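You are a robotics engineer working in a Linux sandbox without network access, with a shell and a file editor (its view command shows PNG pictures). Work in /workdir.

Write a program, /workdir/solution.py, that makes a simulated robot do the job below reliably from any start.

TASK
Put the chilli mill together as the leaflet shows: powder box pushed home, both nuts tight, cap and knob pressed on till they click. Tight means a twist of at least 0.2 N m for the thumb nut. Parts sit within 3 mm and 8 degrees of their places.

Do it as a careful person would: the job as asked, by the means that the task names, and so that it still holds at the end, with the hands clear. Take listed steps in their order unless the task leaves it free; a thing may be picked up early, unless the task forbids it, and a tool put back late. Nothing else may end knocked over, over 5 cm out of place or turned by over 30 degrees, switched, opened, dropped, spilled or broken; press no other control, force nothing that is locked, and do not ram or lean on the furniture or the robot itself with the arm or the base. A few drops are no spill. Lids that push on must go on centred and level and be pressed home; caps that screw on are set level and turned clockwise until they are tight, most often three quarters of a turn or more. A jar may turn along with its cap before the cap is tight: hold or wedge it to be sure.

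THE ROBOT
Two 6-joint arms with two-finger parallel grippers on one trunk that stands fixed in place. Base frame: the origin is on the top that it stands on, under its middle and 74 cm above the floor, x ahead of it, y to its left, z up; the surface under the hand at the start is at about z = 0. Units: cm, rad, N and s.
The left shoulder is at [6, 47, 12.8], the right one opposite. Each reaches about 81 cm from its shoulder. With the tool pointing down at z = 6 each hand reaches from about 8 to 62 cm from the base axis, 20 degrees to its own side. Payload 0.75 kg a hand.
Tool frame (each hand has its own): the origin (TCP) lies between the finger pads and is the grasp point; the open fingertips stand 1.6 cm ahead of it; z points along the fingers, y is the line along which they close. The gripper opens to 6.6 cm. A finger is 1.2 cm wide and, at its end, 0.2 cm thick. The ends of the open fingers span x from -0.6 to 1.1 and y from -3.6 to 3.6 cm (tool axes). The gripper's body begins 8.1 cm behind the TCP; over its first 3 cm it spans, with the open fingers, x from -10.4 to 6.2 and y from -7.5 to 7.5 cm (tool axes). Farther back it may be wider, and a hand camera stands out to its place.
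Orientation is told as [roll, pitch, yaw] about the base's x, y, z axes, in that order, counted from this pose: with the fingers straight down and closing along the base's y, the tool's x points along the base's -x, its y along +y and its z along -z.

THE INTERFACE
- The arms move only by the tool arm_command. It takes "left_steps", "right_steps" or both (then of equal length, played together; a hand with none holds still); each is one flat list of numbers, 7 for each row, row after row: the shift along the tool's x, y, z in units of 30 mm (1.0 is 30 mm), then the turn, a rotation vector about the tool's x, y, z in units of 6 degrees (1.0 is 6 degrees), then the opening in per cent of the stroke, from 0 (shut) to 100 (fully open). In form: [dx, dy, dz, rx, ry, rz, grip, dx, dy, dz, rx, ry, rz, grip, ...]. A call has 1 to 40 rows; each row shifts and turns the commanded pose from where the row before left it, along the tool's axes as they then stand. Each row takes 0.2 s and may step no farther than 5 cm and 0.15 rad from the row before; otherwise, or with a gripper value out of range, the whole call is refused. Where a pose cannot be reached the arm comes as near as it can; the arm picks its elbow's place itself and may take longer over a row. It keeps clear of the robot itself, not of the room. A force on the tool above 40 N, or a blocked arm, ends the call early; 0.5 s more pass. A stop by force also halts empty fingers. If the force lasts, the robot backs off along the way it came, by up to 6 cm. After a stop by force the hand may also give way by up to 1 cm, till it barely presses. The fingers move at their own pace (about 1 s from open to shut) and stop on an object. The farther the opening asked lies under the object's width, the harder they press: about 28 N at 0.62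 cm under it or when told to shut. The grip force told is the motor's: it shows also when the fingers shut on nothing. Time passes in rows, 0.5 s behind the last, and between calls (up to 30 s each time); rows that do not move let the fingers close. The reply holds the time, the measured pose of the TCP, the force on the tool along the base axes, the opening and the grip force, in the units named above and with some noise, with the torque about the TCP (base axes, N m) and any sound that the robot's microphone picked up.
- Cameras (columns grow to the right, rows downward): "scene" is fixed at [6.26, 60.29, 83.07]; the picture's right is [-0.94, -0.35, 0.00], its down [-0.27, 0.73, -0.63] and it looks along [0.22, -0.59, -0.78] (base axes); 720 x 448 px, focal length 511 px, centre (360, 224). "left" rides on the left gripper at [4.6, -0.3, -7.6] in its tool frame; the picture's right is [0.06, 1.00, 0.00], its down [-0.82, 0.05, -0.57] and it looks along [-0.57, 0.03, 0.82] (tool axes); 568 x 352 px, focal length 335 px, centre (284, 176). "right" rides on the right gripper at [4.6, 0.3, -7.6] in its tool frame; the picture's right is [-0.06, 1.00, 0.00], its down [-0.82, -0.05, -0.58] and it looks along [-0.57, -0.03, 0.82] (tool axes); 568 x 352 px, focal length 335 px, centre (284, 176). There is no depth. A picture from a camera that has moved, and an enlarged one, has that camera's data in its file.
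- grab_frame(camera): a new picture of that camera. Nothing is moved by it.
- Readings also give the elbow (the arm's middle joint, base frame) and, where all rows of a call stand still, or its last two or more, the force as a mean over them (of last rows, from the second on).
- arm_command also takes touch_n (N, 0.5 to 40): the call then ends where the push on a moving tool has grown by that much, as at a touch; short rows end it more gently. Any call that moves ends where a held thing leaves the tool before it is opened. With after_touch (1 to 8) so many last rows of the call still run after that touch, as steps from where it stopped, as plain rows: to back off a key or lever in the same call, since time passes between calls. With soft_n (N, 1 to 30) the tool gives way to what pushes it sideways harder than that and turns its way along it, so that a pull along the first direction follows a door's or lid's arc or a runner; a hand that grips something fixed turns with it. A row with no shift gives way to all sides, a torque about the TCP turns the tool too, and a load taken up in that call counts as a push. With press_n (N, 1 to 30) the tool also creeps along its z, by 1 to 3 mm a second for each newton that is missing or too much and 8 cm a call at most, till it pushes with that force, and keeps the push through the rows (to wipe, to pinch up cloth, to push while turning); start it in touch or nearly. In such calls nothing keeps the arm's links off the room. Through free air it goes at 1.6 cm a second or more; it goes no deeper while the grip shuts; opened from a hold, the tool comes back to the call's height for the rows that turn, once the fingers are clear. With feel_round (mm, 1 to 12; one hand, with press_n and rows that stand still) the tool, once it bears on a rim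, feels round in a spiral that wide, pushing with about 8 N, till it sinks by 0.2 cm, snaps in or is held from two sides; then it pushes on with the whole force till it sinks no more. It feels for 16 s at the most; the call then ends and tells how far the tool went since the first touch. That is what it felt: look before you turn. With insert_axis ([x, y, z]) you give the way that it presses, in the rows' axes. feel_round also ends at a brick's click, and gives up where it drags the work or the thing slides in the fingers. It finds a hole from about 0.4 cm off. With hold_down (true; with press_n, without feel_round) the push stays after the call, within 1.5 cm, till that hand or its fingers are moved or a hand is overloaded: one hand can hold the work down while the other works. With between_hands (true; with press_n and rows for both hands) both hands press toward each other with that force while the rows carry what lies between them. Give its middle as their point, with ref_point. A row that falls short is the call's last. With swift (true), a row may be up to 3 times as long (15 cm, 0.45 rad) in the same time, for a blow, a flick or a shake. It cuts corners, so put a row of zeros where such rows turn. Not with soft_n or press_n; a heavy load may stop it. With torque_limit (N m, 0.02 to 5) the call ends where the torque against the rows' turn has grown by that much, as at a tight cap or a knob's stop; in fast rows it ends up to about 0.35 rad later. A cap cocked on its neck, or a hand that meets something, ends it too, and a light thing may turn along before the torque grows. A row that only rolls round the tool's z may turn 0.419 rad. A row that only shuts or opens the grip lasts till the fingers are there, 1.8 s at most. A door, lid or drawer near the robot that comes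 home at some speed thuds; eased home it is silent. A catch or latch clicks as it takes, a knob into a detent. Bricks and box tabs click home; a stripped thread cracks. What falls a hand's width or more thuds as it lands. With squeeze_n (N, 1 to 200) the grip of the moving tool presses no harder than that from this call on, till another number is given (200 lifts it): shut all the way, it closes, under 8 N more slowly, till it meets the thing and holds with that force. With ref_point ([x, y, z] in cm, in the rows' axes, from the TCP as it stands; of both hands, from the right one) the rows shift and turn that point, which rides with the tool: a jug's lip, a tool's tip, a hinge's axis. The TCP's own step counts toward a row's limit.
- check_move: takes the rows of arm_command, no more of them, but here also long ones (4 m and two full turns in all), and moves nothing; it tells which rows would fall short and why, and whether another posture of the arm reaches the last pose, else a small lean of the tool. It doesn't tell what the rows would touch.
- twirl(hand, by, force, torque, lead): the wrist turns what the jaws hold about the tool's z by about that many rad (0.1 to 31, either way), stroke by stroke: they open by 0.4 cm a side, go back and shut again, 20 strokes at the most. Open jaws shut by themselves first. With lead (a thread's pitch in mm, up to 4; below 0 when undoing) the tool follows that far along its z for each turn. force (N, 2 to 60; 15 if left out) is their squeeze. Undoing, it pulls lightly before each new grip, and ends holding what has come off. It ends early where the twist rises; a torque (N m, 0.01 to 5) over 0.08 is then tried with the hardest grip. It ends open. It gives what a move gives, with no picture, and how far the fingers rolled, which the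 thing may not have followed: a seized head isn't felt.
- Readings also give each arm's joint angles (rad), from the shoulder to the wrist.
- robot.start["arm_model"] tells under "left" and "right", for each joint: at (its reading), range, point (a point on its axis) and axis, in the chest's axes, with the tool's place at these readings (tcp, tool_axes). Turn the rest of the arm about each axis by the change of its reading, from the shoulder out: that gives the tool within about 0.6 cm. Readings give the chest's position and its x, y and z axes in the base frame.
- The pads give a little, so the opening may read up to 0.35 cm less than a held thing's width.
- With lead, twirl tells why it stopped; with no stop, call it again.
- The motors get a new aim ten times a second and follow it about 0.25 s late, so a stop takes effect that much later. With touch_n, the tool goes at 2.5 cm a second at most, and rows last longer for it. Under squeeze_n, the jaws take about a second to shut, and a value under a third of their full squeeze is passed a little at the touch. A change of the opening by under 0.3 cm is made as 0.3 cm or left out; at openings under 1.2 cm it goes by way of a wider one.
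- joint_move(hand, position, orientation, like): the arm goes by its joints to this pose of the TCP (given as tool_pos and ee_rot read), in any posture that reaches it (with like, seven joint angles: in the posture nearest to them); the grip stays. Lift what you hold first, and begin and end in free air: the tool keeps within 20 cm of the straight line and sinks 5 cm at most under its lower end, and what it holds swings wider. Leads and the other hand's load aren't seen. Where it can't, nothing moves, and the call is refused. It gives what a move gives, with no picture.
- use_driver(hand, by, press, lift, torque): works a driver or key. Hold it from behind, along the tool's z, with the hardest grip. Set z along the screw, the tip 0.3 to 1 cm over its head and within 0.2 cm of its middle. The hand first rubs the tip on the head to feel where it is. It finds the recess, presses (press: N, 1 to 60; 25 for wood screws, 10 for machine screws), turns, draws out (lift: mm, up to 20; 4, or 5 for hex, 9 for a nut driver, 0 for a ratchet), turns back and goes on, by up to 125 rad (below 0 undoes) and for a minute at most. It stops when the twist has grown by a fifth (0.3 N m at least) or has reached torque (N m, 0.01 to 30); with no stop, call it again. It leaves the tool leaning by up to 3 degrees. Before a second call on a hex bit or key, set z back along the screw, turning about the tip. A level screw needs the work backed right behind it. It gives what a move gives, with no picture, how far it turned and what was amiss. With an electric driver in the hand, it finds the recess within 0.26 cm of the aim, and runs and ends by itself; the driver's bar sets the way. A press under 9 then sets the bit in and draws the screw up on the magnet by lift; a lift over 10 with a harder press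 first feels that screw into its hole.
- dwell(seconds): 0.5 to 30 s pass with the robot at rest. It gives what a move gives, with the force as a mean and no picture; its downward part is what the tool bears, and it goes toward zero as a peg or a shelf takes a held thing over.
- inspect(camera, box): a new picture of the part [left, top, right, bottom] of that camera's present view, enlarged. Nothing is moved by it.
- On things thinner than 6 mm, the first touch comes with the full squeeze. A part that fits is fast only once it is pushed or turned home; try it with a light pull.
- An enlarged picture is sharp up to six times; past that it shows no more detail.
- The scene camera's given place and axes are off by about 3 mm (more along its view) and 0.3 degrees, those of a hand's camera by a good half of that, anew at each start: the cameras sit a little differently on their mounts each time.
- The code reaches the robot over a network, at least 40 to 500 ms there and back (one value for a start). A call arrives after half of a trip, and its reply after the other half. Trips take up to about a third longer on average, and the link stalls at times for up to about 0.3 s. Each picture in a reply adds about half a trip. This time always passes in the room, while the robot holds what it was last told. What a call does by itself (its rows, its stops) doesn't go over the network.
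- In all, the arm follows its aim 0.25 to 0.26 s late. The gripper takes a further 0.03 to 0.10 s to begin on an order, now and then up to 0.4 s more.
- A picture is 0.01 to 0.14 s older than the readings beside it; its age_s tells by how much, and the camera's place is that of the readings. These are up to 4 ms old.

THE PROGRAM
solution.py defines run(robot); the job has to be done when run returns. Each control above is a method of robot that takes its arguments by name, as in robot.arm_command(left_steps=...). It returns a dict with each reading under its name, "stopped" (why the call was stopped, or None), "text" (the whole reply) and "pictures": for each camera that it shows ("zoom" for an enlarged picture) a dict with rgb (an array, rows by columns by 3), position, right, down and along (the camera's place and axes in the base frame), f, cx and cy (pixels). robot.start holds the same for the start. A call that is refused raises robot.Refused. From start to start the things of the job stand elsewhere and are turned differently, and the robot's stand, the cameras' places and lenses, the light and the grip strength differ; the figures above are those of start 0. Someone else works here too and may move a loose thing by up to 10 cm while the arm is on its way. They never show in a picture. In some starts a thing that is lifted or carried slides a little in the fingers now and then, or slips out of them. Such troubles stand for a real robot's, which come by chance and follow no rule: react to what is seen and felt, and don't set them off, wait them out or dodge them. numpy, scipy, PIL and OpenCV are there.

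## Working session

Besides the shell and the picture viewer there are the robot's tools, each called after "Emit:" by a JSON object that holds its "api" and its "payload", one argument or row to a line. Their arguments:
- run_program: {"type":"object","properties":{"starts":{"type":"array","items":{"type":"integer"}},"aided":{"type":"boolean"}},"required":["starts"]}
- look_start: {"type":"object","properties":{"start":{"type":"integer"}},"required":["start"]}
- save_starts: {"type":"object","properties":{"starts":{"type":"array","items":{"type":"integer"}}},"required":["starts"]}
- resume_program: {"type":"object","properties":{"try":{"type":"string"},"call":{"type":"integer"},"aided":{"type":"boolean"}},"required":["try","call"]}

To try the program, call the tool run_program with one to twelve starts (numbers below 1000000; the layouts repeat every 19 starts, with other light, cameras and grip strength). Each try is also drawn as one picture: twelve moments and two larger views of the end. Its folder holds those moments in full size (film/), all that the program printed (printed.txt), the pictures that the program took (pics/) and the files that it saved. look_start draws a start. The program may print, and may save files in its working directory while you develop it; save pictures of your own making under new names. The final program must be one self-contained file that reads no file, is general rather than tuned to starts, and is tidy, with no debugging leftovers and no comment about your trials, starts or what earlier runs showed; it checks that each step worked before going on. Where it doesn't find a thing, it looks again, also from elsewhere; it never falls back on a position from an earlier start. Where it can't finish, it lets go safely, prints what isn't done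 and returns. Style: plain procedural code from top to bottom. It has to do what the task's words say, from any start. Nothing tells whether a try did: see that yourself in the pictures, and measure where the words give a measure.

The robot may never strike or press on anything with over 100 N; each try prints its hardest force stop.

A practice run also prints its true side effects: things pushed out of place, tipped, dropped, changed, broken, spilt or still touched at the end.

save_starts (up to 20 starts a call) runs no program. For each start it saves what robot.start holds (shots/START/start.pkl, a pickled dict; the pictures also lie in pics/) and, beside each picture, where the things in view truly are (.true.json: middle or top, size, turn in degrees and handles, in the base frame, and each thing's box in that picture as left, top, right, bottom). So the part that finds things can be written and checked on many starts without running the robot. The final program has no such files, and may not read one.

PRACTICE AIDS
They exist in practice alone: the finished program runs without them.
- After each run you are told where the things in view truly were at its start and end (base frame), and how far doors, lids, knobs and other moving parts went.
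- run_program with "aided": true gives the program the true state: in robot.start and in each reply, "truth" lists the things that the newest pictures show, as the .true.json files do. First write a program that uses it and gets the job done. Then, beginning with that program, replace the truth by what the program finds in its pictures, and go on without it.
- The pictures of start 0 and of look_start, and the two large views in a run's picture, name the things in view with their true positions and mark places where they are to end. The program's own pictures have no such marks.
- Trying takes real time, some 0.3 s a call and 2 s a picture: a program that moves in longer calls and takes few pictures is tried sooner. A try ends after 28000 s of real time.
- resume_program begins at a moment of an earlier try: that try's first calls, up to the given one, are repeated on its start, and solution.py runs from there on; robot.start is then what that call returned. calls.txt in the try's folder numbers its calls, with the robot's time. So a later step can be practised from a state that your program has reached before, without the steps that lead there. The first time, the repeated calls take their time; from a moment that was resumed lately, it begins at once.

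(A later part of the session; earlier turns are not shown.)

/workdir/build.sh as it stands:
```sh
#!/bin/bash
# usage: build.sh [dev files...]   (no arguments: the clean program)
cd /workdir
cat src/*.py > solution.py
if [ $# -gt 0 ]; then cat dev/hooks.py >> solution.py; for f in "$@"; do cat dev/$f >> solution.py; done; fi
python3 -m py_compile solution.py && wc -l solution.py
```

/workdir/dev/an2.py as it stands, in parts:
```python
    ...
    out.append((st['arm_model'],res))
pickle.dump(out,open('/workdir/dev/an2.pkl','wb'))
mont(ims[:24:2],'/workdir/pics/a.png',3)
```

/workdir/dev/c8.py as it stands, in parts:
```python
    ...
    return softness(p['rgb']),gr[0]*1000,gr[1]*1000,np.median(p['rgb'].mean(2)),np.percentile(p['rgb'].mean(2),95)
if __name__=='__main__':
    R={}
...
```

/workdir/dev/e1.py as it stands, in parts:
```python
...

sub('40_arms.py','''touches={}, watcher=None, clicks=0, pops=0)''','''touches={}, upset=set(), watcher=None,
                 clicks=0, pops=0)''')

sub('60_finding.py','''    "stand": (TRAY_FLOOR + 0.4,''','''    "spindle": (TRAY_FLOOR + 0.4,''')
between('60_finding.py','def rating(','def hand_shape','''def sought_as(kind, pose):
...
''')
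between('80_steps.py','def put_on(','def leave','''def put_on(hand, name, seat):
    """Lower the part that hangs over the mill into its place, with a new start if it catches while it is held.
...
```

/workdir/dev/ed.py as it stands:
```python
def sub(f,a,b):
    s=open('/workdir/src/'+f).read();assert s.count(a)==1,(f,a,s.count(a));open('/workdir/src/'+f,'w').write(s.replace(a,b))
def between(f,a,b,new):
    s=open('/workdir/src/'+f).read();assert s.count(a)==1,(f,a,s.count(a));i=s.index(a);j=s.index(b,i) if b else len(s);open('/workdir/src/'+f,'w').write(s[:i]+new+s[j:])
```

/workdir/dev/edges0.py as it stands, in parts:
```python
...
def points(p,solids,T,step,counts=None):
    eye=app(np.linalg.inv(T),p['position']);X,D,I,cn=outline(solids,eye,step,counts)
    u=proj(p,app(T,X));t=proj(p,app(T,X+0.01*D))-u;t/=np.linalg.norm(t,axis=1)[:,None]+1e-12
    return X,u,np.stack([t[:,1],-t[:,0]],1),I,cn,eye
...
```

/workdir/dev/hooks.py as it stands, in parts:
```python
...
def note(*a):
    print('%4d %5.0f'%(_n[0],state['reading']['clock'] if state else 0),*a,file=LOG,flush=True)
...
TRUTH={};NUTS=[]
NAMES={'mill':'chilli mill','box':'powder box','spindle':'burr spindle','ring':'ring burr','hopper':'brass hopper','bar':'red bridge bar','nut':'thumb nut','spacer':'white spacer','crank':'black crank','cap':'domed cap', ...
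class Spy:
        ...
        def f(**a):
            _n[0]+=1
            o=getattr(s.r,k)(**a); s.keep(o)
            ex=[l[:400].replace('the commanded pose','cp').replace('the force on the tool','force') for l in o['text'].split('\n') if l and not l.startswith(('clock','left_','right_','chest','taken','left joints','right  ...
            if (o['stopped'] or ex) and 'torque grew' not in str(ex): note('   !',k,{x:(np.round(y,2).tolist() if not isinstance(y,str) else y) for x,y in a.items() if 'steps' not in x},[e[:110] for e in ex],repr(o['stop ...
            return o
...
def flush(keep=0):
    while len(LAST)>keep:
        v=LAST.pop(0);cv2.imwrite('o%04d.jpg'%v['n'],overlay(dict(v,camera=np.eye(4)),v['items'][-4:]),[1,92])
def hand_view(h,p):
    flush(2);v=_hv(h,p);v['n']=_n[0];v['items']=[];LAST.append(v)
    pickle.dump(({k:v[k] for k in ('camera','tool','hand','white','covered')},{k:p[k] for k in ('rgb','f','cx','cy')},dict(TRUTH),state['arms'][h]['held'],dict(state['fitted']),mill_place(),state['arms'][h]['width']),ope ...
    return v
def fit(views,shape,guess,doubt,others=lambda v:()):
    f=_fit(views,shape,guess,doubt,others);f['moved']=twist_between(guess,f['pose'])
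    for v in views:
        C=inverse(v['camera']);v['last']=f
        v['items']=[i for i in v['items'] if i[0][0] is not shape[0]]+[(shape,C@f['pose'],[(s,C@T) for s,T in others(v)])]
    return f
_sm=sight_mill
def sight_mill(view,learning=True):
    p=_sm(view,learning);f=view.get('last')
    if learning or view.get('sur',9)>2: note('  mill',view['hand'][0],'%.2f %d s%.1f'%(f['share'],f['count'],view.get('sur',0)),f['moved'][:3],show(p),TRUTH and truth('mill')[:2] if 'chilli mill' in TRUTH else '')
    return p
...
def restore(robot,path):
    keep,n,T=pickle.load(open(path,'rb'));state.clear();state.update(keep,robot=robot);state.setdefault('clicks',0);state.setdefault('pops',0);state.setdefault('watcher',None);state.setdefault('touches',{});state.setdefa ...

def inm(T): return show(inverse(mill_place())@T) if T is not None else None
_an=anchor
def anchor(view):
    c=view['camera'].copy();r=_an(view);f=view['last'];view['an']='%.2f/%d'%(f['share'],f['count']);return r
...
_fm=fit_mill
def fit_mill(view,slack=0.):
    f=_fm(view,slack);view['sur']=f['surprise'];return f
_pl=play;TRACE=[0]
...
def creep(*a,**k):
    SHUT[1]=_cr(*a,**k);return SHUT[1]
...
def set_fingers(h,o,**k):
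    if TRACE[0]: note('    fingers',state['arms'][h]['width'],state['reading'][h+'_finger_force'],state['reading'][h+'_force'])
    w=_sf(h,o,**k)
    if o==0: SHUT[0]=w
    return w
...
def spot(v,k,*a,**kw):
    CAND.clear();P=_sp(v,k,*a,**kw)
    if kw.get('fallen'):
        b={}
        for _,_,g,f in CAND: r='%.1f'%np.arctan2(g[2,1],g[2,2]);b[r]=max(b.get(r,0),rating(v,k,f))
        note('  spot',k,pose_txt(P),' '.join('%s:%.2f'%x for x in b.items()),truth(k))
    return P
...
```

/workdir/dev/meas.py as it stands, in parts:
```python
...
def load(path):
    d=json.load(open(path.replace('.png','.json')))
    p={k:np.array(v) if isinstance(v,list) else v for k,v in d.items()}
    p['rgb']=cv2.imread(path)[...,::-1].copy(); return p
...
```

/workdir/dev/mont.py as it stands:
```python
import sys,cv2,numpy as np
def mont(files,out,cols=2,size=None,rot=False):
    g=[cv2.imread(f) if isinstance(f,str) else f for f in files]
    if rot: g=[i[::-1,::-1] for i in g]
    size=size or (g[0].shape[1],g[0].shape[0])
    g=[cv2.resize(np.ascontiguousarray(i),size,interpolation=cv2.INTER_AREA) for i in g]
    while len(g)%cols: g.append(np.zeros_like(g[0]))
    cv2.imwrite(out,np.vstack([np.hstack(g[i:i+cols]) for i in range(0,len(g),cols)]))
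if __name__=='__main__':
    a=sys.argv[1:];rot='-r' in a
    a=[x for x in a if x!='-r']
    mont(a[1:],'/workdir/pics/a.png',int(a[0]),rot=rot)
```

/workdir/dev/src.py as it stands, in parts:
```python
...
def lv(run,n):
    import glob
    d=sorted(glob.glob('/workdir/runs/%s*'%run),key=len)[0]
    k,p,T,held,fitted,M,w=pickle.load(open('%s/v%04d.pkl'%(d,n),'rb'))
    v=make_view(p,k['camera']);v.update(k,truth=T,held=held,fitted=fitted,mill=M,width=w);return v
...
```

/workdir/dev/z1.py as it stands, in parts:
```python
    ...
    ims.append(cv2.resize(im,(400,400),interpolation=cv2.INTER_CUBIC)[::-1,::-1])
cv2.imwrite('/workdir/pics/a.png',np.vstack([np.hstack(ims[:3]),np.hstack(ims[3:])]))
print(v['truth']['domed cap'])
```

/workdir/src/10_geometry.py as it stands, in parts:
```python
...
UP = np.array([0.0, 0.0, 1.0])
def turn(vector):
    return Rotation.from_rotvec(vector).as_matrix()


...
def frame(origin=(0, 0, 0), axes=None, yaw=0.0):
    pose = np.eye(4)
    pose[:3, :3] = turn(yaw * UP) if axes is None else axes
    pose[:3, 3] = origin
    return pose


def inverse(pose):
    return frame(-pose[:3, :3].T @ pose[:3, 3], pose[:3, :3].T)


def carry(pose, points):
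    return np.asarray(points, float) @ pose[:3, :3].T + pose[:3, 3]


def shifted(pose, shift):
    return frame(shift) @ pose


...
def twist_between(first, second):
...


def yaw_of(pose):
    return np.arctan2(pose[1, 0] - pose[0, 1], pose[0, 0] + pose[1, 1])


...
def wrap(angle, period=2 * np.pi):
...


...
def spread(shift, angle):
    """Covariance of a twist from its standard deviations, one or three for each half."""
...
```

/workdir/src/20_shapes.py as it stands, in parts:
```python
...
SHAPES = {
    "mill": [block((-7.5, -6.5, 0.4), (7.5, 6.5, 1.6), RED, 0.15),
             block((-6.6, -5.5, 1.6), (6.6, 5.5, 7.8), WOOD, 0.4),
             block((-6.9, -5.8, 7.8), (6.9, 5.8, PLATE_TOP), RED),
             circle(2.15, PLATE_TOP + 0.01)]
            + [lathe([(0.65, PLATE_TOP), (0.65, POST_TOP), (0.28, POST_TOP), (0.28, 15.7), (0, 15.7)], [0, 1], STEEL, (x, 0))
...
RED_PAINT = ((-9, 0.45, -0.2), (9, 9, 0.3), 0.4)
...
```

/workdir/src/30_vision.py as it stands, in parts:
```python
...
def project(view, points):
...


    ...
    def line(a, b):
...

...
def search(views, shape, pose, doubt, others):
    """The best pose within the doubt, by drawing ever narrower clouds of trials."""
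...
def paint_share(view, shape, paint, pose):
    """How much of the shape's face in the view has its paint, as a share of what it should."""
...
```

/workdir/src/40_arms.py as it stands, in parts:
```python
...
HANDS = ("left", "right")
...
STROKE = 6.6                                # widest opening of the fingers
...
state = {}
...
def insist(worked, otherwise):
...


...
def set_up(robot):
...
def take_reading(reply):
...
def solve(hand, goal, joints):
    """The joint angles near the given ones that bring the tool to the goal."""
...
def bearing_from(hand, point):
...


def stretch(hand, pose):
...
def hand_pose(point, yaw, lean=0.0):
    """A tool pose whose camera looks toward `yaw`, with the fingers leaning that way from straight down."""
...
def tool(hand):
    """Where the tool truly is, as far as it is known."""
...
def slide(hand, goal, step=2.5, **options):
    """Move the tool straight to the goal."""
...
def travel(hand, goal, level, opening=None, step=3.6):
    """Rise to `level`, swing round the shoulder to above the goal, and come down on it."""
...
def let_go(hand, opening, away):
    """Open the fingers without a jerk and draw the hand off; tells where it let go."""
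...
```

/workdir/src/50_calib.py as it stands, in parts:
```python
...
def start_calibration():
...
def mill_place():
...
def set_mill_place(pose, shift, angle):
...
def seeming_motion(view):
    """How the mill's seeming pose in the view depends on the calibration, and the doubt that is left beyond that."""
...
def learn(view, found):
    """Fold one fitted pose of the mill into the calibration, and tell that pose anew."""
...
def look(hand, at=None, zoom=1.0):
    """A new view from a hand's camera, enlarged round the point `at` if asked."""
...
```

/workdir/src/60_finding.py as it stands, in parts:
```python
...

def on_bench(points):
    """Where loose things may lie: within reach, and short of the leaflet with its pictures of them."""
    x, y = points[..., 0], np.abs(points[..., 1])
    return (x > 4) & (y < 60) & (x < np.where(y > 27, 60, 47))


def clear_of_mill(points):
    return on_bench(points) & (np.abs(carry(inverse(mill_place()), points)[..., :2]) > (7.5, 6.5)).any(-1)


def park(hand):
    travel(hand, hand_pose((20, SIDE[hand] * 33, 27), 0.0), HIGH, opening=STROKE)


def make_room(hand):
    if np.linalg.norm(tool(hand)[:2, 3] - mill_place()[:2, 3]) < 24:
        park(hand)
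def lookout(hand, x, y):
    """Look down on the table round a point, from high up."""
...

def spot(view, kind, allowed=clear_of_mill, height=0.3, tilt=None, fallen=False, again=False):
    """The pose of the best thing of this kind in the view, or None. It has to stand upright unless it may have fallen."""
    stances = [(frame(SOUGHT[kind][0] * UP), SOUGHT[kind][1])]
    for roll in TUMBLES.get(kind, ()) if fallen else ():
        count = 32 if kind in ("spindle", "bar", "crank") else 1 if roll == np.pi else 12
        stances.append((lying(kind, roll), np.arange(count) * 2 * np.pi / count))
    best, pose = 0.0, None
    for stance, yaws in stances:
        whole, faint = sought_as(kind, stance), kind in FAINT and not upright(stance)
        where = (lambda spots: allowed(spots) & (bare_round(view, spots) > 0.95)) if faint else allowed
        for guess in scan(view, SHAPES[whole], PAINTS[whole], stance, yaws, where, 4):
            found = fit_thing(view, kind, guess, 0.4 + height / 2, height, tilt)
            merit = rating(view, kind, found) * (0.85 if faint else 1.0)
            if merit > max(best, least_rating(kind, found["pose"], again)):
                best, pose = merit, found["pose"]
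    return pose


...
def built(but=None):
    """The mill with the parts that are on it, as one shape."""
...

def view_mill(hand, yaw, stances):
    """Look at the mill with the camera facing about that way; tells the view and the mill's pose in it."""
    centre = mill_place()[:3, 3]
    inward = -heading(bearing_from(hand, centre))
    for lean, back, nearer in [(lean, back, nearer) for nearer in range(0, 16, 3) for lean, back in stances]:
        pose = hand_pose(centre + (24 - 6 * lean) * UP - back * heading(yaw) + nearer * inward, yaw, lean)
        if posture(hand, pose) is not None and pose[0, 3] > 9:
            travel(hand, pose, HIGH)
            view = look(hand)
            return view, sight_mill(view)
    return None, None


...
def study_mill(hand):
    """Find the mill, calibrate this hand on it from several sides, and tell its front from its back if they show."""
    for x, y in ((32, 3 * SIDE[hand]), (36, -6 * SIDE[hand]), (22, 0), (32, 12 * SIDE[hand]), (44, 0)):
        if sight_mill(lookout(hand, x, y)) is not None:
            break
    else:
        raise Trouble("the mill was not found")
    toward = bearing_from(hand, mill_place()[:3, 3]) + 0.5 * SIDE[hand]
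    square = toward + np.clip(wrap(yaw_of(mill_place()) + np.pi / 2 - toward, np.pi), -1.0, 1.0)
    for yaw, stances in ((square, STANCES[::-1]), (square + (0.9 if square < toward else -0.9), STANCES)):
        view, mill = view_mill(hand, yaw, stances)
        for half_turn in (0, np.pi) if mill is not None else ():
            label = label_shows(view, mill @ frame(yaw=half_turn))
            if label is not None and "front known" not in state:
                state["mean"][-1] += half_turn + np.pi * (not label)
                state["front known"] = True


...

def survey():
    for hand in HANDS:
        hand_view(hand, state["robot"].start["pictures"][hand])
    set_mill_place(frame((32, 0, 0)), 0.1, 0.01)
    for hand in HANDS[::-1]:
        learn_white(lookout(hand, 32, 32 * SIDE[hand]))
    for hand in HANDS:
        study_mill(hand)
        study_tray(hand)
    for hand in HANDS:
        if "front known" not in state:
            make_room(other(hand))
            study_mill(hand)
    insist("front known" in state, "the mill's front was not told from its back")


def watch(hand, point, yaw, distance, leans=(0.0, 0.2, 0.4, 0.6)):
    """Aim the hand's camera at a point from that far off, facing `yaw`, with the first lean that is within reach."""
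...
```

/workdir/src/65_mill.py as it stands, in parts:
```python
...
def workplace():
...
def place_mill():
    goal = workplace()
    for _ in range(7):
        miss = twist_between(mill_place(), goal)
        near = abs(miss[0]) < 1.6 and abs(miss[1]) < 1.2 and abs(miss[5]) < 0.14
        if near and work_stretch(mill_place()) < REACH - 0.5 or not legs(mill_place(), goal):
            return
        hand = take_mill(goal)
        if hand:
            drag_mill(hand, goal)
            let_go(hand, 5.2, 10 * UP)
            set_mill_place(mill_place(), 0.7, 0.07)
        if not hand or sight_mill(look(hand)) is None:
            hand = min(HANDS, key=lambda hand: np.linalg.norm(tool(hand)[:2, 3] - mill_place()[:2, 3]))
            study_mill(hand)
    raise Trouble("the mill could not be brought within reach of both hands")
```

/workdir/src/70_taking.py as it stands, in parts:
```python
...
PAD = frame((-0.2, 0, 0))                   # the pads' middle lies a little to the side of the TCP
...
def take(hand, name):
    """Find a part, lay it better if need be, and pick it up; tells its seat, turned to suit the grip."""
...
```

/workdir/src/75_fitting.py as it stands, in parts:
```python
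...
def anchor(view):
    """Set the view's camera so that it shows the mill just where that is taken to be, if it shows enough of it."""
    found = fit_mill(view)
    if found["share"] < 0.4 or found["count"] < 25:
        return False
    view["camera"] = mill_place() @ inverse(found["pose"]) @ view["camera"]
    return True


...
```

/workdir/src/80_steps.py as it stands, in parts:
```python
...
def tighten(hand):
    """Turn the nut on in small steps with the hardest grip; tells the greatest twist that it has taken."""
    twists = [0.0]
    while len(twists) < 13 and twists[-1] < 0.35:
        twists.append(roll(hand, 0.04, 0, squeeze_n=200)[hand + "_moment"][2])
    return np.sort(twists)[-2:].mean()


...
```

```bash
cd /workdir && cat > dev/c11.py <<'E'
from src import *
import re,os
R=[]
for d in sorted(glob.glob('/workdir/runs/063*')+glob.glob('/workdir/runs/059*')+glob.glob('/workdir/runs/056*')):
    run=os.path.basename(d)
    for l in open(d+'/log.txt'):
        w=l.split()
        if len(w)>5 and w[2]=='mill' and 'None' not in l:
            n=int(w[0])
            if not os.path.exists('%s/v%04d.pkl'%(d,n)) or (run.endswith('124') and n>60): continue
            m=re.search(r'\] \((\S+) (\S+) (\S+) y(\S+) t',l);x,y,z,a=map(float,m.groups())
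            v=lv(run,n);P=frame((x,y,z),yaw=np.radians(a))
            R.append((paint_share(v,SHAPES['mill'],(RED_PAINT[0],RED_PAINT[1],1.0),P),float(w[4]),int(w[5]),w[6],run[:3]+'/'+run[9:],n,w[3]))
R.sort()
for r in R[:14]: print('%.2f'%r[0],*r[1:])
print(len(R),np.percentile([r[0] for r in R],[5,25,50]))
print([r[1:] for r in sorted([r for r in R if r[4]!='063/124'],key=lambda r:r[1])[:12]])
print([r[1:] for r in R if r[4]!='063/124' and float(r[3][1:])>3])
E
cd dev && python3 c11.py
```

```text
0.05 0.51 72 s8.8 063/124 6 l
0.48 0.75 390 s2.1 063/156 818 l
0.49 0.72 393 s2.0 063/156 748 l
0.49 0.75 390 s2.2 063/156 735 l
0.50 0.74 389 s2.0 063/156 732 l
0.50 0.79 415 s2.1 063/156 775 l
0.50 0.8 406 s2.0 063/156 813 l
0.52 0.74 392 s2.2 063/156 834 l
0.52 0.74 389 s2.1 063/156 836 l
0.53 0.62 231 s0.4 059/111 608 l
0.53 0.55 314 s2.2 056/40 662 l
0.53 0.56 290 s2.5 056/40 770 l
0.54 0.55 288 s2.2 056/40 740 l
0.54 0.64 334 s2.5 063/100 750 l
294 [0.54 0.63 0.77]
[(0.47, 230, 's2.2', '056/40', 660, 'l'), (0.47, 98, 's1.6', '059/100', 34, 'l'), (0.49, 122, 's1.4', '059/113', 10, 'l'), (0.51, 276, 's2.3', '056/40', 675, 'l'), (0.51, 189, 's2.0', '059/108', 319, 'l'), (0.52, 284, 's2.4', '056/40', 715, 'l'), (0.53, 118, 's1.2', '059/100', 10, 'l'), (0.53, 119, 's0.4', '059/100', 38, 'l'), (0.54, 286, 's2.2', '056/40', 800, 'l'), (0.54, 286, 's2.7', '056/40', 798, 'l'), (0.54, 199, 's2.0', '063/100', 334, 'l'), (0.54, 129, 's0.8', '059/100', 36, 'l')]
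[(0.77, 378, 's6.3', '063/159', 550, 'l'), (0.72, 353, 's3.2', '056/42', 570, 'l'), (0.63, 311, 's3.4', '059/111', 557, 'l'), (0.64, 309, 's9.1', '059/111', 436, 'l'), (0.89, 115, 's19.1', '063/113', 6, 'l'), (0.6, 279, 's6.3', '059/108', 452, 'l'), (0.7, 84, 's17.3', '059/113', 6, 'l'), (0.6, 299, 's7.5', '056/40', 545, 'l'), (0.68, 317, 's3.2', '056/43', 416, 'l'), (0.74, 354, 's6.0', '063/113', 409, 'l'), (0.73, 138, 's13.5', '059/111', 6, 'l'), (0.69, 150, 's17.9', '056/43', 6, 'l'), (0.72, 158, 's17.5', '063/100', 6, 'l'), (0.76, 207, 's4.7', '059/113', 101, 'r'), (0.54, 119, 's17.2', '059/100', 6, 'l'), (0.76, 193, 's4.9', '059/113', 112, 'r'), (0.76, 216, 's4.0', '059/113', 90, 'r'), (0.76, 199, 's3.7', '056/44', 132, 'r'), (0.79, 213, 's4.0', '059/100', 117, 'r'), (0.76, 214, 's3.7', '063/113', 93, 'r'), (0.77, 212, 's4.9', '063/100', 109, 'r'), (0.79, 207, 's3.3', '059/100', 128, 'r'), (0.8, 227, 's3.8', '059/100', 106, 'r'), (0.76, 195, 's14.0', '056/44', 117, 'r')]
```

```bash
cd /workdir && cp -r src src_063 && python3 - <<'E'
import sys; sys.path.insert(0,'/workdir/dev')
from ed import *
between('60_finding.py','def on_bench(points):','def park(hand):','''def on_bench(points):
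    """Where the mill may stand: within reach, and short of the leaflet with its pictures of it."""
    return (points[..., 0] > 4) & (points[..., 0] < 47) & (np.abs(points[..., 1]) < 60)


def open_ground(points):
    """Where a loose part may lie: within reach, and clear of the mill, the arms' feet and the leaflet behind the trays."""
    from_trays = points - np.mean([state["things"][hand + " tray"][:3, 3] for hand in HANDS], axis=0)
    taken = (from_trays[..., 0] > 16) & (np.abs(from_trays[..., 1]) < 29)
    taken |= (np.abs(carry(inverse(mill_place()), points)[..., :2]) < (7.5, 6.5)).all(-1)
    for arm in state["arms"].values():
        taken |= np.linalg.norm((points - arm["shoulder"])[..., :2], axis=-1) < 11
    return ~taken & (points[..., 0] > 4) & (points[..., 0] < 60) & (np.abs(points[..., 1]) < 60)


''')
sub('60_finding.py','allowed=clear_of_mill','allowed=open_ground')
between('60_finding.py','def fit_mill(view','def view_mill(','''def fit_mill(view, guess, slack=0.0):
    """Fit the mill near the guess; tells too how far that is from where it is taken to be, in standard deviations."""
    rows, noise = seeming_motion(view)
    doubt = rows @ state["doubt"] @ rows.T + 2 * noise
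    found = fit([view], built(), guess, doubt + spread((slack, slack, 0), (0, 0, slack / 10)), in_the_way)
    miss = twist_between(mill_place(), found["pose"])
    return dict(found, surprise=np.sqrt(miss @ np.linalg.solve(doubt + 2 * found["doubt"], miss)))


def sight_mill(view, learning=True):
    """The mill's pose as this view shows it, or None. It is sought farther off unless it shows clearly where it was."""
    def merit(found):
        red = paint_share(view, SHAPES["mill"], RED_PAINT, found["pose"])
        return (found["count"] > 20) * red * found["share"] - 0.08 * (found["surprise"] > 3)

    known = mill_place()
    fits = [fit_mill(view, known, 0.4)]
    if merit(fits[0]) < 0.55:
        fits.append(fit_mill(view, known, 1.8))
        anywhere = spot(view, "mill", on_bench, 1.0, 0.04)
        if anywhere is not None:
            yaw = yaw_of(known) + wrap(yaw_of(anywhere) - yaw_of(known), np.pi)
            fits.append(fit_mill(view, frame((*anywhere[:2, 3], 0), yaw=yaw), 1.1))
    found = max(fits, key=merit)
    if merit(found) < 0.42:
        set_mill_place(known, 1.0, 0.05)
        return None
    if found["surprise"] > 3:
        set_mill_place(found["pose"], 1.0, 0.1)
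    return learn(view, found) if learning or found["surprise"] > 3 else found["pose"]


''')
sub('75_fitting.py','''    found = fit_mill(view)
    if found["share"] < 0.4''','''    found = fit_mill(view, mill_place())
    if found["share"] < 0.4''')
sub('75_fitting.py','''    found = fit_mill(view)
    if found["share"] > 0.55''','''    found = fit_mill(view, mill_place())
    if found["share"] > 0.55''')
sub('60_finding.py','''def survey():
    for hand in HANDS:
        hand_view(hand, state["robot"].start["pictures"][hand])
    set_mill_place(frame((32, 0, 0)), 0.1, 0.01)
''','''def survey():
    """Find the mill and the trays and calibrate both hands, all from scratch."""
    start_calibration()
    set_mill_place(frame((32, 0, 0)), 0.1, 0.01)
    state.update({"front known": False, "watcher": None})
''')
sub('60_finding.py','''if label is not None and "front known" not in state:''','''if label is not None and not state["front known"]:''')
sub('60_finding.py','''        if "front known" not in state:
''','''        if not state["front known"]:
''')
sub('60_finding.py','''insist("front known" in state,''','''insist(state["front known"],''')
sub('40_arms.py','''    take_reading(robot.start)
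    start_calibration()
''','''    take_reading(robot.start)
    start_calibration()
    for hand in HANDS:
        hand_view(hand, robot.start["pictures"][hand])
''')
sub('65_mill.py','''    goal = workplace()
    for _ in range(7):
        miss =''','''    for attempt in range(10):
        if attempt == 5:
            survey()
        goal = workplace()
        miss =''')
sub('80_steps.py','''    twists = [0.0]
    while len(twists) < 13 and twists[-1] < 0.35:
''','''    twists = []
    while len(twists) < 2 or len(twists) < 12 and twists[-1] < 0.35:
''')
E
sed -i 's/def fit_mill(view,slack=0.):/def fit_mill(view,guess,slack=0.):/; s/f=_fm(view,slack);/f=_fm(view,guess,slack);view.setdefault("fits",[]).append(f);/' dev/hooks.py
python3 - <<'E'
p='/workdir/dev/hooks.py';s=open(p).read()
s=s.replace("""    p=_sm(view,learning);f=view.get('last')
""","""    p=_sm(view,learning);f=max(view['fits'],key=lambda f:f['share']);view['sur']=f['surprise']
    if len(view['fits'])>1: note('    fits',' '.join('%.2f/s%.1f'%(f['share'],f['surprise']) for f in view['fits']))
""")
open(p,'w').write(s)
E
sed -i 's/clear_of_mill/open_ground/' dev/d1.py; grep -n "clear_of_mill\|fit_mill(" src/*.py; grep -n "def workplace" -A8 src/65_mill.py; python3 - <<'E'
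import sys,time; sys.path.insert(0,'/workdir/dev')
from src import *
import pickle
keep,n,T=pickle.load(open('/workdir/runs/063_start100/state_box.pkl','rb'));state.update(keep)
t=time.time();workplace();print(time.time()-t)
E
```

```text
src/60_finding.py:157:def fit_mill(view, guess, slack=0.0):
src/60_finding.py:173:    fits = [fit_mill(view, known, 0.4)]
src/60_finding.py:175:        fits.append(fit_mill(view, known, 1.8))
src/60_finding.py:179:            fits.append(fit_mill(view, frame((*anywhere[:2, 3], 0), yaw=yaw), 1.1))
src/75_fitting.py:18:    found = fit_mill(view, mill_place())
src/75_fitting.py:72:    found = fit_mill(view, mill_place())
20:def workplace():
21-    def cost(mill):
22-        return work_stretch(mill) + 0.35 * abs(mill[0, 3] - 19) + 5 * max(0, 1.0 - room_for_mill(mill))
23-
24-    places = [frame((x, y, 0), yaw=yaw) for x in range(18, 22) for y in np.arange(-7, 7, 0.25) for yaw in WORK_YAWS]
25-    return min(places, key=cost)
26-
27-
28-def legs(mill, goal):
0.08822369575500488
```

```bash
cd /workdir && cat > dev/d2.py <<'E'
def drop(h,axis,angle,z,at):
    now=tool(h);up=frame((*at,z+5),now[:3,:3])
    slide(h,shifted(now,(z+5-now[2,3])*UP));travel(h,hand_pose((*at,z+5),bearing_from(h,at)),z+5);up=tool(h)
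    ways=[up@frame(axes=turn(s*angle*np.eye(3)[axis])) for s in (1,-1)]
    def bad(P):
        q=state['arms'][h]['joints']
        for X in line(up,P): q=solve(h,X,q)
        R=state['arms'][h]['range'];return np.maximum(R[:,0]+.1-q,q-R[:,1]+.1).clip(0).sum()*10+max(0,.3-q[4])+max(0,stretch(h,P)-57)+max(0,25-stretch(h,P))+max(0,P[2,2]*.1)+(np.linalg.norm(carry(P,(0,0,-12))[:2]-mill_place()[:2,3])<20)*3
    P=min(ways,key=bad);slide(h,P,1.8);slide(h,shifted(P,-5*UP));set_fingers(h,STROKE);state['arms'][h]['held']=None
    slide(h,P);slide(h,up)
def where(h,name,at):
    for d in ((0,0),(0,10),(0,-10),(-10,0)):
        lookout(h,at[0]+d[0],at[1]+d[1]);t=TRUTH[NAMES[name]]
        if t['n']==_n[0]: return t
def gather(h,name,t,rng):
    c=np.array(t['centre']);ns=[]
    lookout(h,*(c[:2]+rng.uniform(-7,7,2)));ns.append(('far',_n[0]))
    lookout(h,*c[:2]);look(h,c,2.5);ns.append(('zoom',_n[0]))
    b=bearing_from(h,c)
    for dy,leans in ((0,(-.5,-.4)),(-1.7,(.3,.2,.1)),(0,(.3,.2,.1)),(1.7,(.3,.2,.1))):
        if watch(h,c,b+dy,22,leans): look(h,c,3.0);ns.append(('top' if leans[0]<0 else 'side',_n[0]))
    note('DATA',name,t['centre'],t['yaw'],t['tilt'],ns)
def run(robot):
    robot=Spy(robot);set_up(robot);h='right'
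    rng=np.random.default_rng(int(abs(robot.start['left_tool_pos'][1])*100))
    survey();park('left');tray=state['things']['right tray'][:2,3]
    def spot_at(mat):
        for _ in range(999):
            p=tray+(rng.uniform((-22,-27),(10,22)) if mat else rng.uniform((-6,-4),(6,11)))
            inside=np.all(np.abs(p-tray)<(18,19.5))
            if (not mat or not inside) and open_ground(np.r_[p,0][None])[0] and np.linalg.norm(p-mill_place()[:2,3])>20 and 22<np.linalg.norm(p-(6,-47))<45 and p[1]>-57: return p
        return tray
    for name in ('cap','spacer'):
        try:
            t=where(h,name,tray);gather(h,name,t,rng)
            take(h,name);at=spot_at(1)
            goal=hand_pose((*at,2.05 if name=='cap' else 1.9),bearing_from(h,at))
            travel(h,shifted(goal,2*UP),10);creep(h,goal,gaps=(1,.4,0));let_go(h,3.6,5*UP)
            for k in range(5):
                t=where(h,name,at)
                if t is None: break
                gather(h,name,t,rng)
                if k==4: break
                c=np.array(t['centre']);yaw=np.radians(t['yaw'])+np.pi/2;b=bearing_from(h,c);yaw=b+wrap(yaw-b,np.pi)
                g=hand_pose(c+(1.05 if t['tilt']<30 else .9)*UP,yaw)@PAD
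                travel(h,shifted(g,5*UP),15,opening=4.5);creep(h,g,gaps=(2.5,1,.4,0));w=set_fingers(h,0,squeeze_n=200);note('  regrasp',w)
                slide(h,shifted(tool(h),4*UP),1.0)
                at=spot_at(k==1)
                if t['tilt']<30: drop(h,k%2,1.15,9,at)
                else:
                    g=hand_pose((*at,3.5),bearing_from(h,at)+rng.uniform(-1.5,1.5));travel(h,g,10);set_fingers(h,4.5);slide(h,shifted(g,5*UP))
        except Exception: note(traceback.format_exc())
    flush()
E
./build.sh d2.py
```

```text
2418 solution.py
```

Emit:
{"api": "run_program", "payload": {
  "starts": [124,128,135,140,152],
  "aided": true
}}

```text
start 124: the program ran to its end; ended at 99 s after 55 calls; force stops 0; side effects: none; picture: runs/064_start124/film.png
truly, at the start (base frame, cm): chilli mill middle [31.2, 9.6, 7.9], turned -27.0 degrees; powder box middle [24.2, 30.3, 2.4], turned -93.0 degrees; burr spindle middle [38.2, 26.9, 7.5], turned -93.0 degrees; ring burr middle [24.1, 42.3, 1.5], turned -93.0 degrees; brass hopper middle [36.5, 40.0, 2.8], turned -93.0 degrees; red bridge bar middle [40.0, -16.0, 1.6], turned -90.0 degrees; white spacer middle [24.0, -24.0, 1.4], turned -90.0 degrees; black crank middle [40.4, -34.4, 1.8], turned 171.0 degrees; thumb nut middle [24.0, -11.0, 1.1], turned -90.0 degrees; thumb nut middle [24.0, -17.5, 1.1], turned -90.0 degrees; domed cap middle [24.0, -30.0, 1.4], turned -90.0 degrees; wooden crank knob middle [33.5, -29.0, 2.2], turned -90.0 degrees; crank tray middle [31.5, -21.0, 0.7], turned -90.0 degrees; burr tray middle [30.8, 37.4, 1.2], turned -93.0 degrees; leaflet middle [58.6, 8.0, 13.3], turned -91.0 degrees
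truly, at the end (base frame, cm): chilli mill middle [31.2, 9.6, 7.9], turned -27.0 degrees; powder box middle [24.2, 30.3, 2.4], turned -93.0 degrees; burr spindle middle [38.2, 26.9, 7.5], turned -93.0 degrees; ring burr middle [24.1, 42.3, 1.5], turned -93.0 degrees; brass hopper middle [36.5, 40.0, 2.8], turned -93.0 degrees; red bridge bar middle [40.0, -16.0, 1.6], turned -90.0 degrees; white spacer middle [24.0, -24.0, 1.4], turned -90.0 degrees; black crank middle [40.4, -34.4, 1.8], turned 171.0 degrees; thumb nut middle [24.0, -11.0, 1.1], turned -90.0 degrees; thumb nut middle [24.0, -17.5, 1.1], turned -90.0 degrees; domed cap middle [24.0, -30.0, 1.4], turned -90.0 degrees; wooden crank knob middle [33.5, -29.0, 2.2], turned -90.0 degrees; burr tray middle [30.8, 37.4, 1.2], turned -93.0 degrees; crank tray middle [31.5, -21.0, 0.7], turned -90.0 degrees

start 128: the program ran to its end; ended at 97 s after 55 calls; force stops 0; side effects: none; picture: runs/064_start128/film.png
truly, at the start (base frame, cm): chilli mill middle [37.4, 4.2, 7.9], turned -102.0 degrees; powder box middle [25.3, 25.3, 2.4], turned -92.0 degrees; burr spindle middle [39.3, 22.3, 7.5], turned -92.0 degrees; brass hopper middle [37.3, 35.4, 2.8], turned -92.0 degrees; red bridge bar middle [40.0, -21.0, 1.6], turned -90.0 degrees; white spacer middle [24.0, -29.0, 1.4], turned -90.0 degrees; black crank middle [34.9, -43.3, 2.4], turned -110.0 degrees; thumb nut middle [24.0, -16.0, 1.1], turned -90.0 degrees; thumb nut middle [24.0, -22.5, 1.1], turned -90.0 degrees; domed cap middle [24.0, -35.0, 1.4], turned -90.0 degrees; wooden crank knob middle [33.5, -34.0, 2.2], turned -90.0 degrees; crank tray middle [31.5, -26.0, 0.7], turned -90.0 degrees; leaflet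 middle [57.6, 3.2, 13.3], turned -90.0 degrees; burr tray middle [31.7, 32.6, 1.2], turned -92.0 degrees
truly, at the end (base frame, cm): chilli mill middle [37.4, 4.2, 7.9], turned -102.0 degrees; powder box middle [25.3, 25.3, 2.4], turned -92.0 degrees; burr spindle middle [39.3, 22.3, 7.5], turned -92.0 degrees; ring burr middle [24.8, 37.3, 1.5], turned -92.0 degrees; brass hopper middle [37.3, 35.4, 2.8], turned -92.0 degrees; red bridge bar middle [40.0, -21.0, 1.6], turned -90.0 degrees; white spacer middle [24.0, -29.0, 1.4], turned -90.0 degrees; black crank middle [34.9, -43.3, 2.4], turned -110.0 degrees; thumb nut middle [24.0, -16.0, 1.1], turned -90.0 degrees; thumb nut middle [24.0, -22.5, 1.1], turned -90.0 degrees; domed cap middle [24.0, -35.0, 1.4], turned -90.0 degrees; wooden crank knob middle [33.5, -34.0, 2.2], turned -90.0 degrees; burr tray middle [31.7, 32.6, 1.2], turned -92.0 degrees; crank tray middle [31.5, -26.0, 0.7], turned -90.0 degrees

start 135: the program ran to its end; ended at 90 s after 55 calls; force stops 0; side effects: none; picture: runs/064_start135/film.png
truly, at the start (base frame, cm): chilli mill middle [36.9, -2.2, 7.9], turned 131.0 degrees; powder box middle [30.0, 20.3, 2.4], turned -87.0 degrees; burr spindle middle [44.1, 18.4, 7.5], turned -87.0 degrees; ring burr middle [28.5, 32.3, 1.5], turned -87.0 degrees; brass hopper middle [41.1, 31.3, 2.8], turned -87.0 degrees; red bridge bar middle [45.0, -28.0, 1.6], turned -89.0 degrees; white spacer middle [29.1, -36.2, 1.4], turned -89.0 degrees; black crank middle [51.7, -30.4, 2.4], turned -52.0 degrees; thumb nut middle [28.9, -23.2, 1.1], turned -89.0 degrees; thumb nut middle [29.0, -29.7, 1.1], turned -89.0 degrees; domed cap middle [29.2, -42.2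, 1.4], turned -89.0 degrees; wooden crank knob middle [38.7, -41.1, 2.2], turned -89.0 degrees; crank tray middle [36.6, -33.1, 0.7], turned -89.0 degrees; burr tray middle [35.7, 28.1, 1.2], turned -87.0 degrees; leaflet middle [63.2, -1.3, 13.3], turned -91.0 degrees
truly, at the end (base frame, cm): chilli mill middle [36.9, -2.2, 7.9], turned 131.0 degrees; powder box middle [30.0, 20.3, 2.4], turned -87.0 degrees; burr spindle middle [44.1, 18.4, 7.5], turned -87.0 degrees; ring burr middle [28.5, 32.3, 1.5], turned -87.0 degrees; brass hopper middle [41.1, 31.3, 2.8], turned -87.0 degrees; red bridge bar middle [45.0, -28.0, 1.6], turned -89.0 degrees; white spacer middle [29.1, -36.2, 1.4], turned -89.0 degrees; black crank middle [51.7, -30.4, 2.4], turned -52.0 degrees; thumb nut middle [28.9, -23.2, 1.1], turned -89.0 degrees; thumb nut middle [29.0, -29.7, 1.1], turned -89.0 degrees; domed cap middle [29.2, -42.2, 1.4], turned -89.0 degrees; wooden crank knob middle [38.7, -41.1, 2.2], turned -89.0 degrees; crank tray middle [36.6, -33.1, 0.7], turned -89.0 degrees; burr tray middle [35.7, 28.1, 1.2], turned -87.0 degrees

start 140: the program ran to its end; ended at 591 s after 306 calls; force stops 1, the hardest at 47 N; side effects: none; picture: runs/064_start140/film.png
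truly, at the start (base frame, cm): chilli mill middle [36.8, -6.8, 7.9], turned -92.0 degrees; powder box middle [31.2, 12.2, 2.4], turned -90.0 degrees; burr spindle middle [45.3, 9.8, 7.5], turned -90.0 degrees; ring burr middle [30.2, 24.2, 1.5], turned -90.0 degrees; brass hopper middle [42.7, 22.8, 2.8], turned -90.0 degrees; red bridge bar middle [45.0, -31.0, 1.6], turned -90.0 degrees; white spacer middle [29.0, -39.0, 1.4], turned -90.0 degrees; black crank middle [48.3, -46.6, 2.5], turned 1.0 degrees; thumb nut middle [29.0, -26.0, 1.1], turned -90.0 degrees; thumb nut middle [29.0, -32.5, 1.1], turned -90.0 degrees; domed cap middle [29.0, -45.0, 1.4], turned -90.0 degrees; wooden crank knob middle [38.5, -44.0, 2.2], turned -90.0 degrees; crank tray middle [36.5, -36.0, 0.7], turned -90.0 degrees; burr tray middle [37.2, 19.8, 1.2], turned -90.0 degrees; leaflet middle [63.4, -7.0, 13.3], turned -92.0 degrees
truly, at the end (base frame, cm):

start 152: the program ran to its end; ended at 94 s after 55 calls; force stops 0; side effects: none; picture: runs/064_start152/film.png
truly, at the start (base frame, cm): chilli mill middle [30.4, 2.6, 7.9], turned 81.0 degrees; powder box middle [30.0, 23.4, 2.4], turned -91.0 degrees; burr spindle middle [44.1, 20.7, 7.5], turned -91.0 degrees; ring burr middle [29.3, 35.4, 1.5], turned -91.0 degrees; brass hopper middle [41.7, 33.8, 2.8], turned -91.0 degrees; red bridge bar middle [45.1, -20.5, 1.6], turned -89.0 degrees; white spacer middle [29.3, -28.8, 1.4], turned -89.0 degrees; black crank middle [39.5, -37.9, 2.1], turned 162.0 degrees; thumb nut middle [29.0, -15.8, 1.1], turned -89.0 degrees; thumb nut middle [29.1, -22.3, 1.1], turned -89.0 degrees; domed cap middle [29.4, -34.8, 1.4], turned -89.0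 degrees; wooden crank knob middle [38.9, -33.6, 2.2], turned -89.0 degrees; crank tray middle [36.7, -25.6, 0.7], turned -89.0 degrees; burr tray middle [36.2, 30.8, 1.2], turned -91.0 degrees; leaflet middle [62.7, 1.4, 13.3], turned -90.0 degrees
truly, at the end (base frame, cm): chilli mill middle [30.4, 2.6, 7.9], turned 81.0 degrees; powder box middle [30.0, 23.4, 2.4], turned -91.0 degrees; burr spindle middle [44.1, 20.7, 7.5], turned -91.0 degrees; ring burr middle [29.3, 35.4, 1.5], turned -91.0 degrees; brass hopper middle [41.7, 33.8, 2.8], turned -91.0 degrees; red bridge bar middle [45.1, -20.5, 1.6], turned -89.0 degrees; white spacer middle [29.3, -28.8, 1.4], turned -89.0 degrees; black crank middle [39.5, -37.9, 2.1], turned 162.0 degrees; thumb nut middle [29.0, -15.8, 1.1], turned -89.0 degrees; thumb nut middle [29.1, -22.3, 1.1], turned -89.0 degrees; domed cap middle [29.4, -34.8, 1.4], turned -89.0 degrees; wooden crank knob middle [38.9, -33.6, 2.2], turned -89.0 degrees; burr tray middle [36.2, 30.8, 1.2], turned -91.0 degrees; crank tray middle [36.7, -25.6, 0.7], turned -89.0 degrees
```

```bash
cd /workdir; cut -c1-170 runs/064_start124/log.txt | head -40; grep -E "DATA|regrasp|Error|Trouble|!" runs/064_start140/log.txt | cut -c1-150
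```

```text
   6     8     fits 0.20/s2.4 0.50/s8.2 0.83/s37.4
   6     8   mill l 0.83 157 s37.4 [ 0.02  0.   -0.72] (31.18 10.62 -0.01 y-25.8 t0.2) ([31.2, 9.6, 7.9], -27.0)
   8    14   mill l 0.76 167 s2.9 [ 0.02 -1.31  0.15] (31.53 9.87 -0.01 y-26.2 t0.1) ([31.2, 9.6, 7.9], -27.0)
  10    17   mill l 0.86 189 s1.5 [-0.1   0.04  0.13] (31.55 9.86 0.06 y-26.3 t0.3) ([31.2, 9.6, 7.9], -27.0)
  14    24   mill r 0.67 96 s1.1 [ 1.11 -0.45  0.09] (31.37 9.71 -0.00 y-26.7 t0.1) ([31.2, 9.6, 7.9], -27.0)
  16    28   mill r 0.81 170 s1.7 [-0.27  0.04  0.05] (31.07 9.61 0.03 y-26.4 t0.2) ([31.2, 9.6, 7.9], -27.0)
  18    31   mill r 0.67 149 s1.4 [ 0.01 -0.   -0.02] (31.14 9.51 -0.02 y-27.3 t0.1) ([31.2, 9.6, 7.9], -27.0)
  36    61 DATA cap [24.0, -30.0, 1.4] -90.0 0 [('far', 25), ('zoom', 28), ('top', 30), ('side', 32), ('side', 34), ('side', 36)]
  38    67   grip cap (23.36 -30.71 0.40 y0.0 t0.0) ([24.0, -30.0, 1.4], -90.0, 0, [0.4, 2.4], '@38') <23.56 -30.71 2.45 y0.0 t0.0> cost inf crowd 0.0
  38    67 Traceback (most recent call last):
  File "solution.py", line 2401, in run
    take(h,name);at=spot_at(1)
    ~~~~^^^^^^^^
  File "solution.py", line 1677, in take
    insist(cost < np.inf, "the %s lies out of reach" % name)
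    ~~~~~~^^^^^^^^^^^^^^^^^^^^^^^^^^^^^^^^^^^^^^^^^^^^^^^^^^
  File "solution.py", line 598, in insist
    raise Trouble(otherwise)
<run_path>.Trouble: the cap lies out of reach

  53    92 DATA spacer [24.0, -24.0, 1.4] -90.0 0 [('far', 42), ('zoom', 45), ('top', 47), ('side', 49), ('side', 51), ('side', 53)]
  55    98   grip spacer (23.90 -24.17 0.34 y-0.0 t0.0) ([24.0, -24.0, 1.4], -90.0, 0, [0.4, 2.4], '@55') <24.10 -24.18 2.24 y-0.0 t0.0> cost inf crowd 0.0
  55    98 Traceback (most recent call last):
  File "solution.py", line 2401, in run
    take(h,name);at=spot_at(1)
    ~~~~^^^^^^^^
  File "solution.py", line 1677, in take
    insist(cost < np.inf, "the %s lies out of reach" % name)
    ~~~~~~^^^^^^^^^^^^^^^^^^^^^^^^^^^^^^^^^^^^^^^^^^^^^^^^^^
  File "solution.py", line 598, in insist
    raise Trouble(otherwise)
<run_path>.Trouble: the spacer lies out of reach

  36    68 DATA cap [29.0, -45.0, 1.4] -90.0 0 [('far', 25), ('zoom', 28), ('top', 30), ('side', 32), ('side', 34), ('side', 36)]
  73   135 DATA cap [14.9, -18.0, 1.0] -18.0 0 [('far', 62), ('zoom', 65), ('top', 67), ('side', 69), ('side', 71), ('side', 73)]
  83   151   regrasp 1.7
 106   202 DATA cap [32.4, -29.2, 1.3] 143.0 87 [('far', 95), ('zoom', 98), ('top', 100), ('side', 102), ('side', 104), ('side', 106)]
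 116   217   regrasp 1.6
 135   256 DATA cap [43.9, -53.7, 1.0] -58.0 0 [('far', 124), ('zoom', 127), ('top', 129), ('side', 131), ('side', 133), ('side', 135)]
 141   265    ! arm_command {} ['stopped in row 1 (right hand): force passed its limit at 47 N (the readings are from after the stop); cp is no'] 'sto
 142   268   regrasp 1.66
 165   315 DATA cap [43.2, -44.6, 1.3] -158.0 87 [('far', 154), ('zoom', 157), ('top', 159), ('side', 161), ('side', 163), ('side', 165)]
 175   333   regrasp 1.63
 194   376 DATA cap [32.6, -29.2, 1.3] 14.0 87 [('far', 183), ('zoom', 186), ('top', 188), ('side', 190), ('side', 192), ('side', 194)]
 209   409 DATA spacer [28.9, -39.0, 1.4] -90.0 0 [('far', 198), ('zoom', 201), ('top', 203), ('side', 205), ('side', 207), ('side', 209)]
 254   485 DATA spacer [15.4, -22.0, 1.0] -44.0 0 [('far', 243), ('zoom', 246), ('top', 248), ('side', 250), ('side', 252), ('side', 254)]
 261   498   regrasp 1.79
 284   548 DATA spacer [39.1, -29.2, 1.3] 95.0 90 [('far', 273), ('zoom', 276), ('top', 278), ('side', 280), ('side', 282), ('side', 284)]
 294   568   regrasp 2.56
```

```bash
cd /workdir && tail -5 runs/064_start140/log.txt | cut -c1-200; cat > dev/z2.py <<'E'
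from src import *
import ast,re,os
def data(pat,kind):
    out=[]
    for d in sorted(glob.glob('/workdir/runs/'+pat)):
        for l in open(d+'/log.txt'):
            m=re.search(r'DATA (\w+) (\[.*?\]) (\S+) (\S+) (\[.*\])',l)
            if m and m[1]==kind: out.append((os.path.basename(d),np.array(ast.literal_eval(m[2])),float(m[3]),float(m[4]),ast.literal_eval(m[5])))
    return out
def crop(v,c,s=190,w=2.4):
    p=project(v,c);r=int(w*v['f']/np.linalg.norm(v['camera'][:3,3]-c))
    im=cv2.getRectSubPix(np.ascontiguousarray(v['rgb'][...,::-1]),(2*r,2*r),tuple(map(float,p)))
    return cv2.resize(im,(s,s),interpolation=cv2.INTER_CUBIC)[::-1,::-1]
if __name__=='__main__':
    rows=[]
    D=[x for k in sys.argv[2].split(',') for x in data(sys.argv[1],k)]
    if len(sys.argv)>3: D=[x for x in D if eval(sys.argv[3],dict(c=x[1],tilt=x[3]))]
    for run,c,yaw,tilt,ns in D[:12]:
        ims=[crop(lv(run,n),c) for _,n in ns];ims+=[0*ims[0]]*(6-len(ims))
        r=np.hstack(ims).copy();cv2.putText(r,'%s %d t%d'%(run[9:],ns[0][1],tilt),(3,14),0,.5,(0,0,255),1);rows.append(r)
    cv2.imwrite('/workdir/pics/a.png',np.vstack(rows));print(len(D))
E
cd dev && python3 z2.py '064_start140' cap,spacer
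```

```text
 227   437   grasp spacer 1.9 True shut 1.66 short -0.08
 254   485 DATA spacer [15.4, -22.0, 1.0] -44.0 0 [('far', 243), ('zoom', 246), ('top', 248), ('side', 250), ('side', 252), ('side', 254)]
 261   498   regrasp 1.79
 284   548 DATA spacer [39.1, -29.2, 1.3] 95.0 90 [('far', 273), ('zoom', 276), ('top', 278), ('side', 280), ('side', 282), ('side', 284)]
 294   568   regrasp 2.56
9
```

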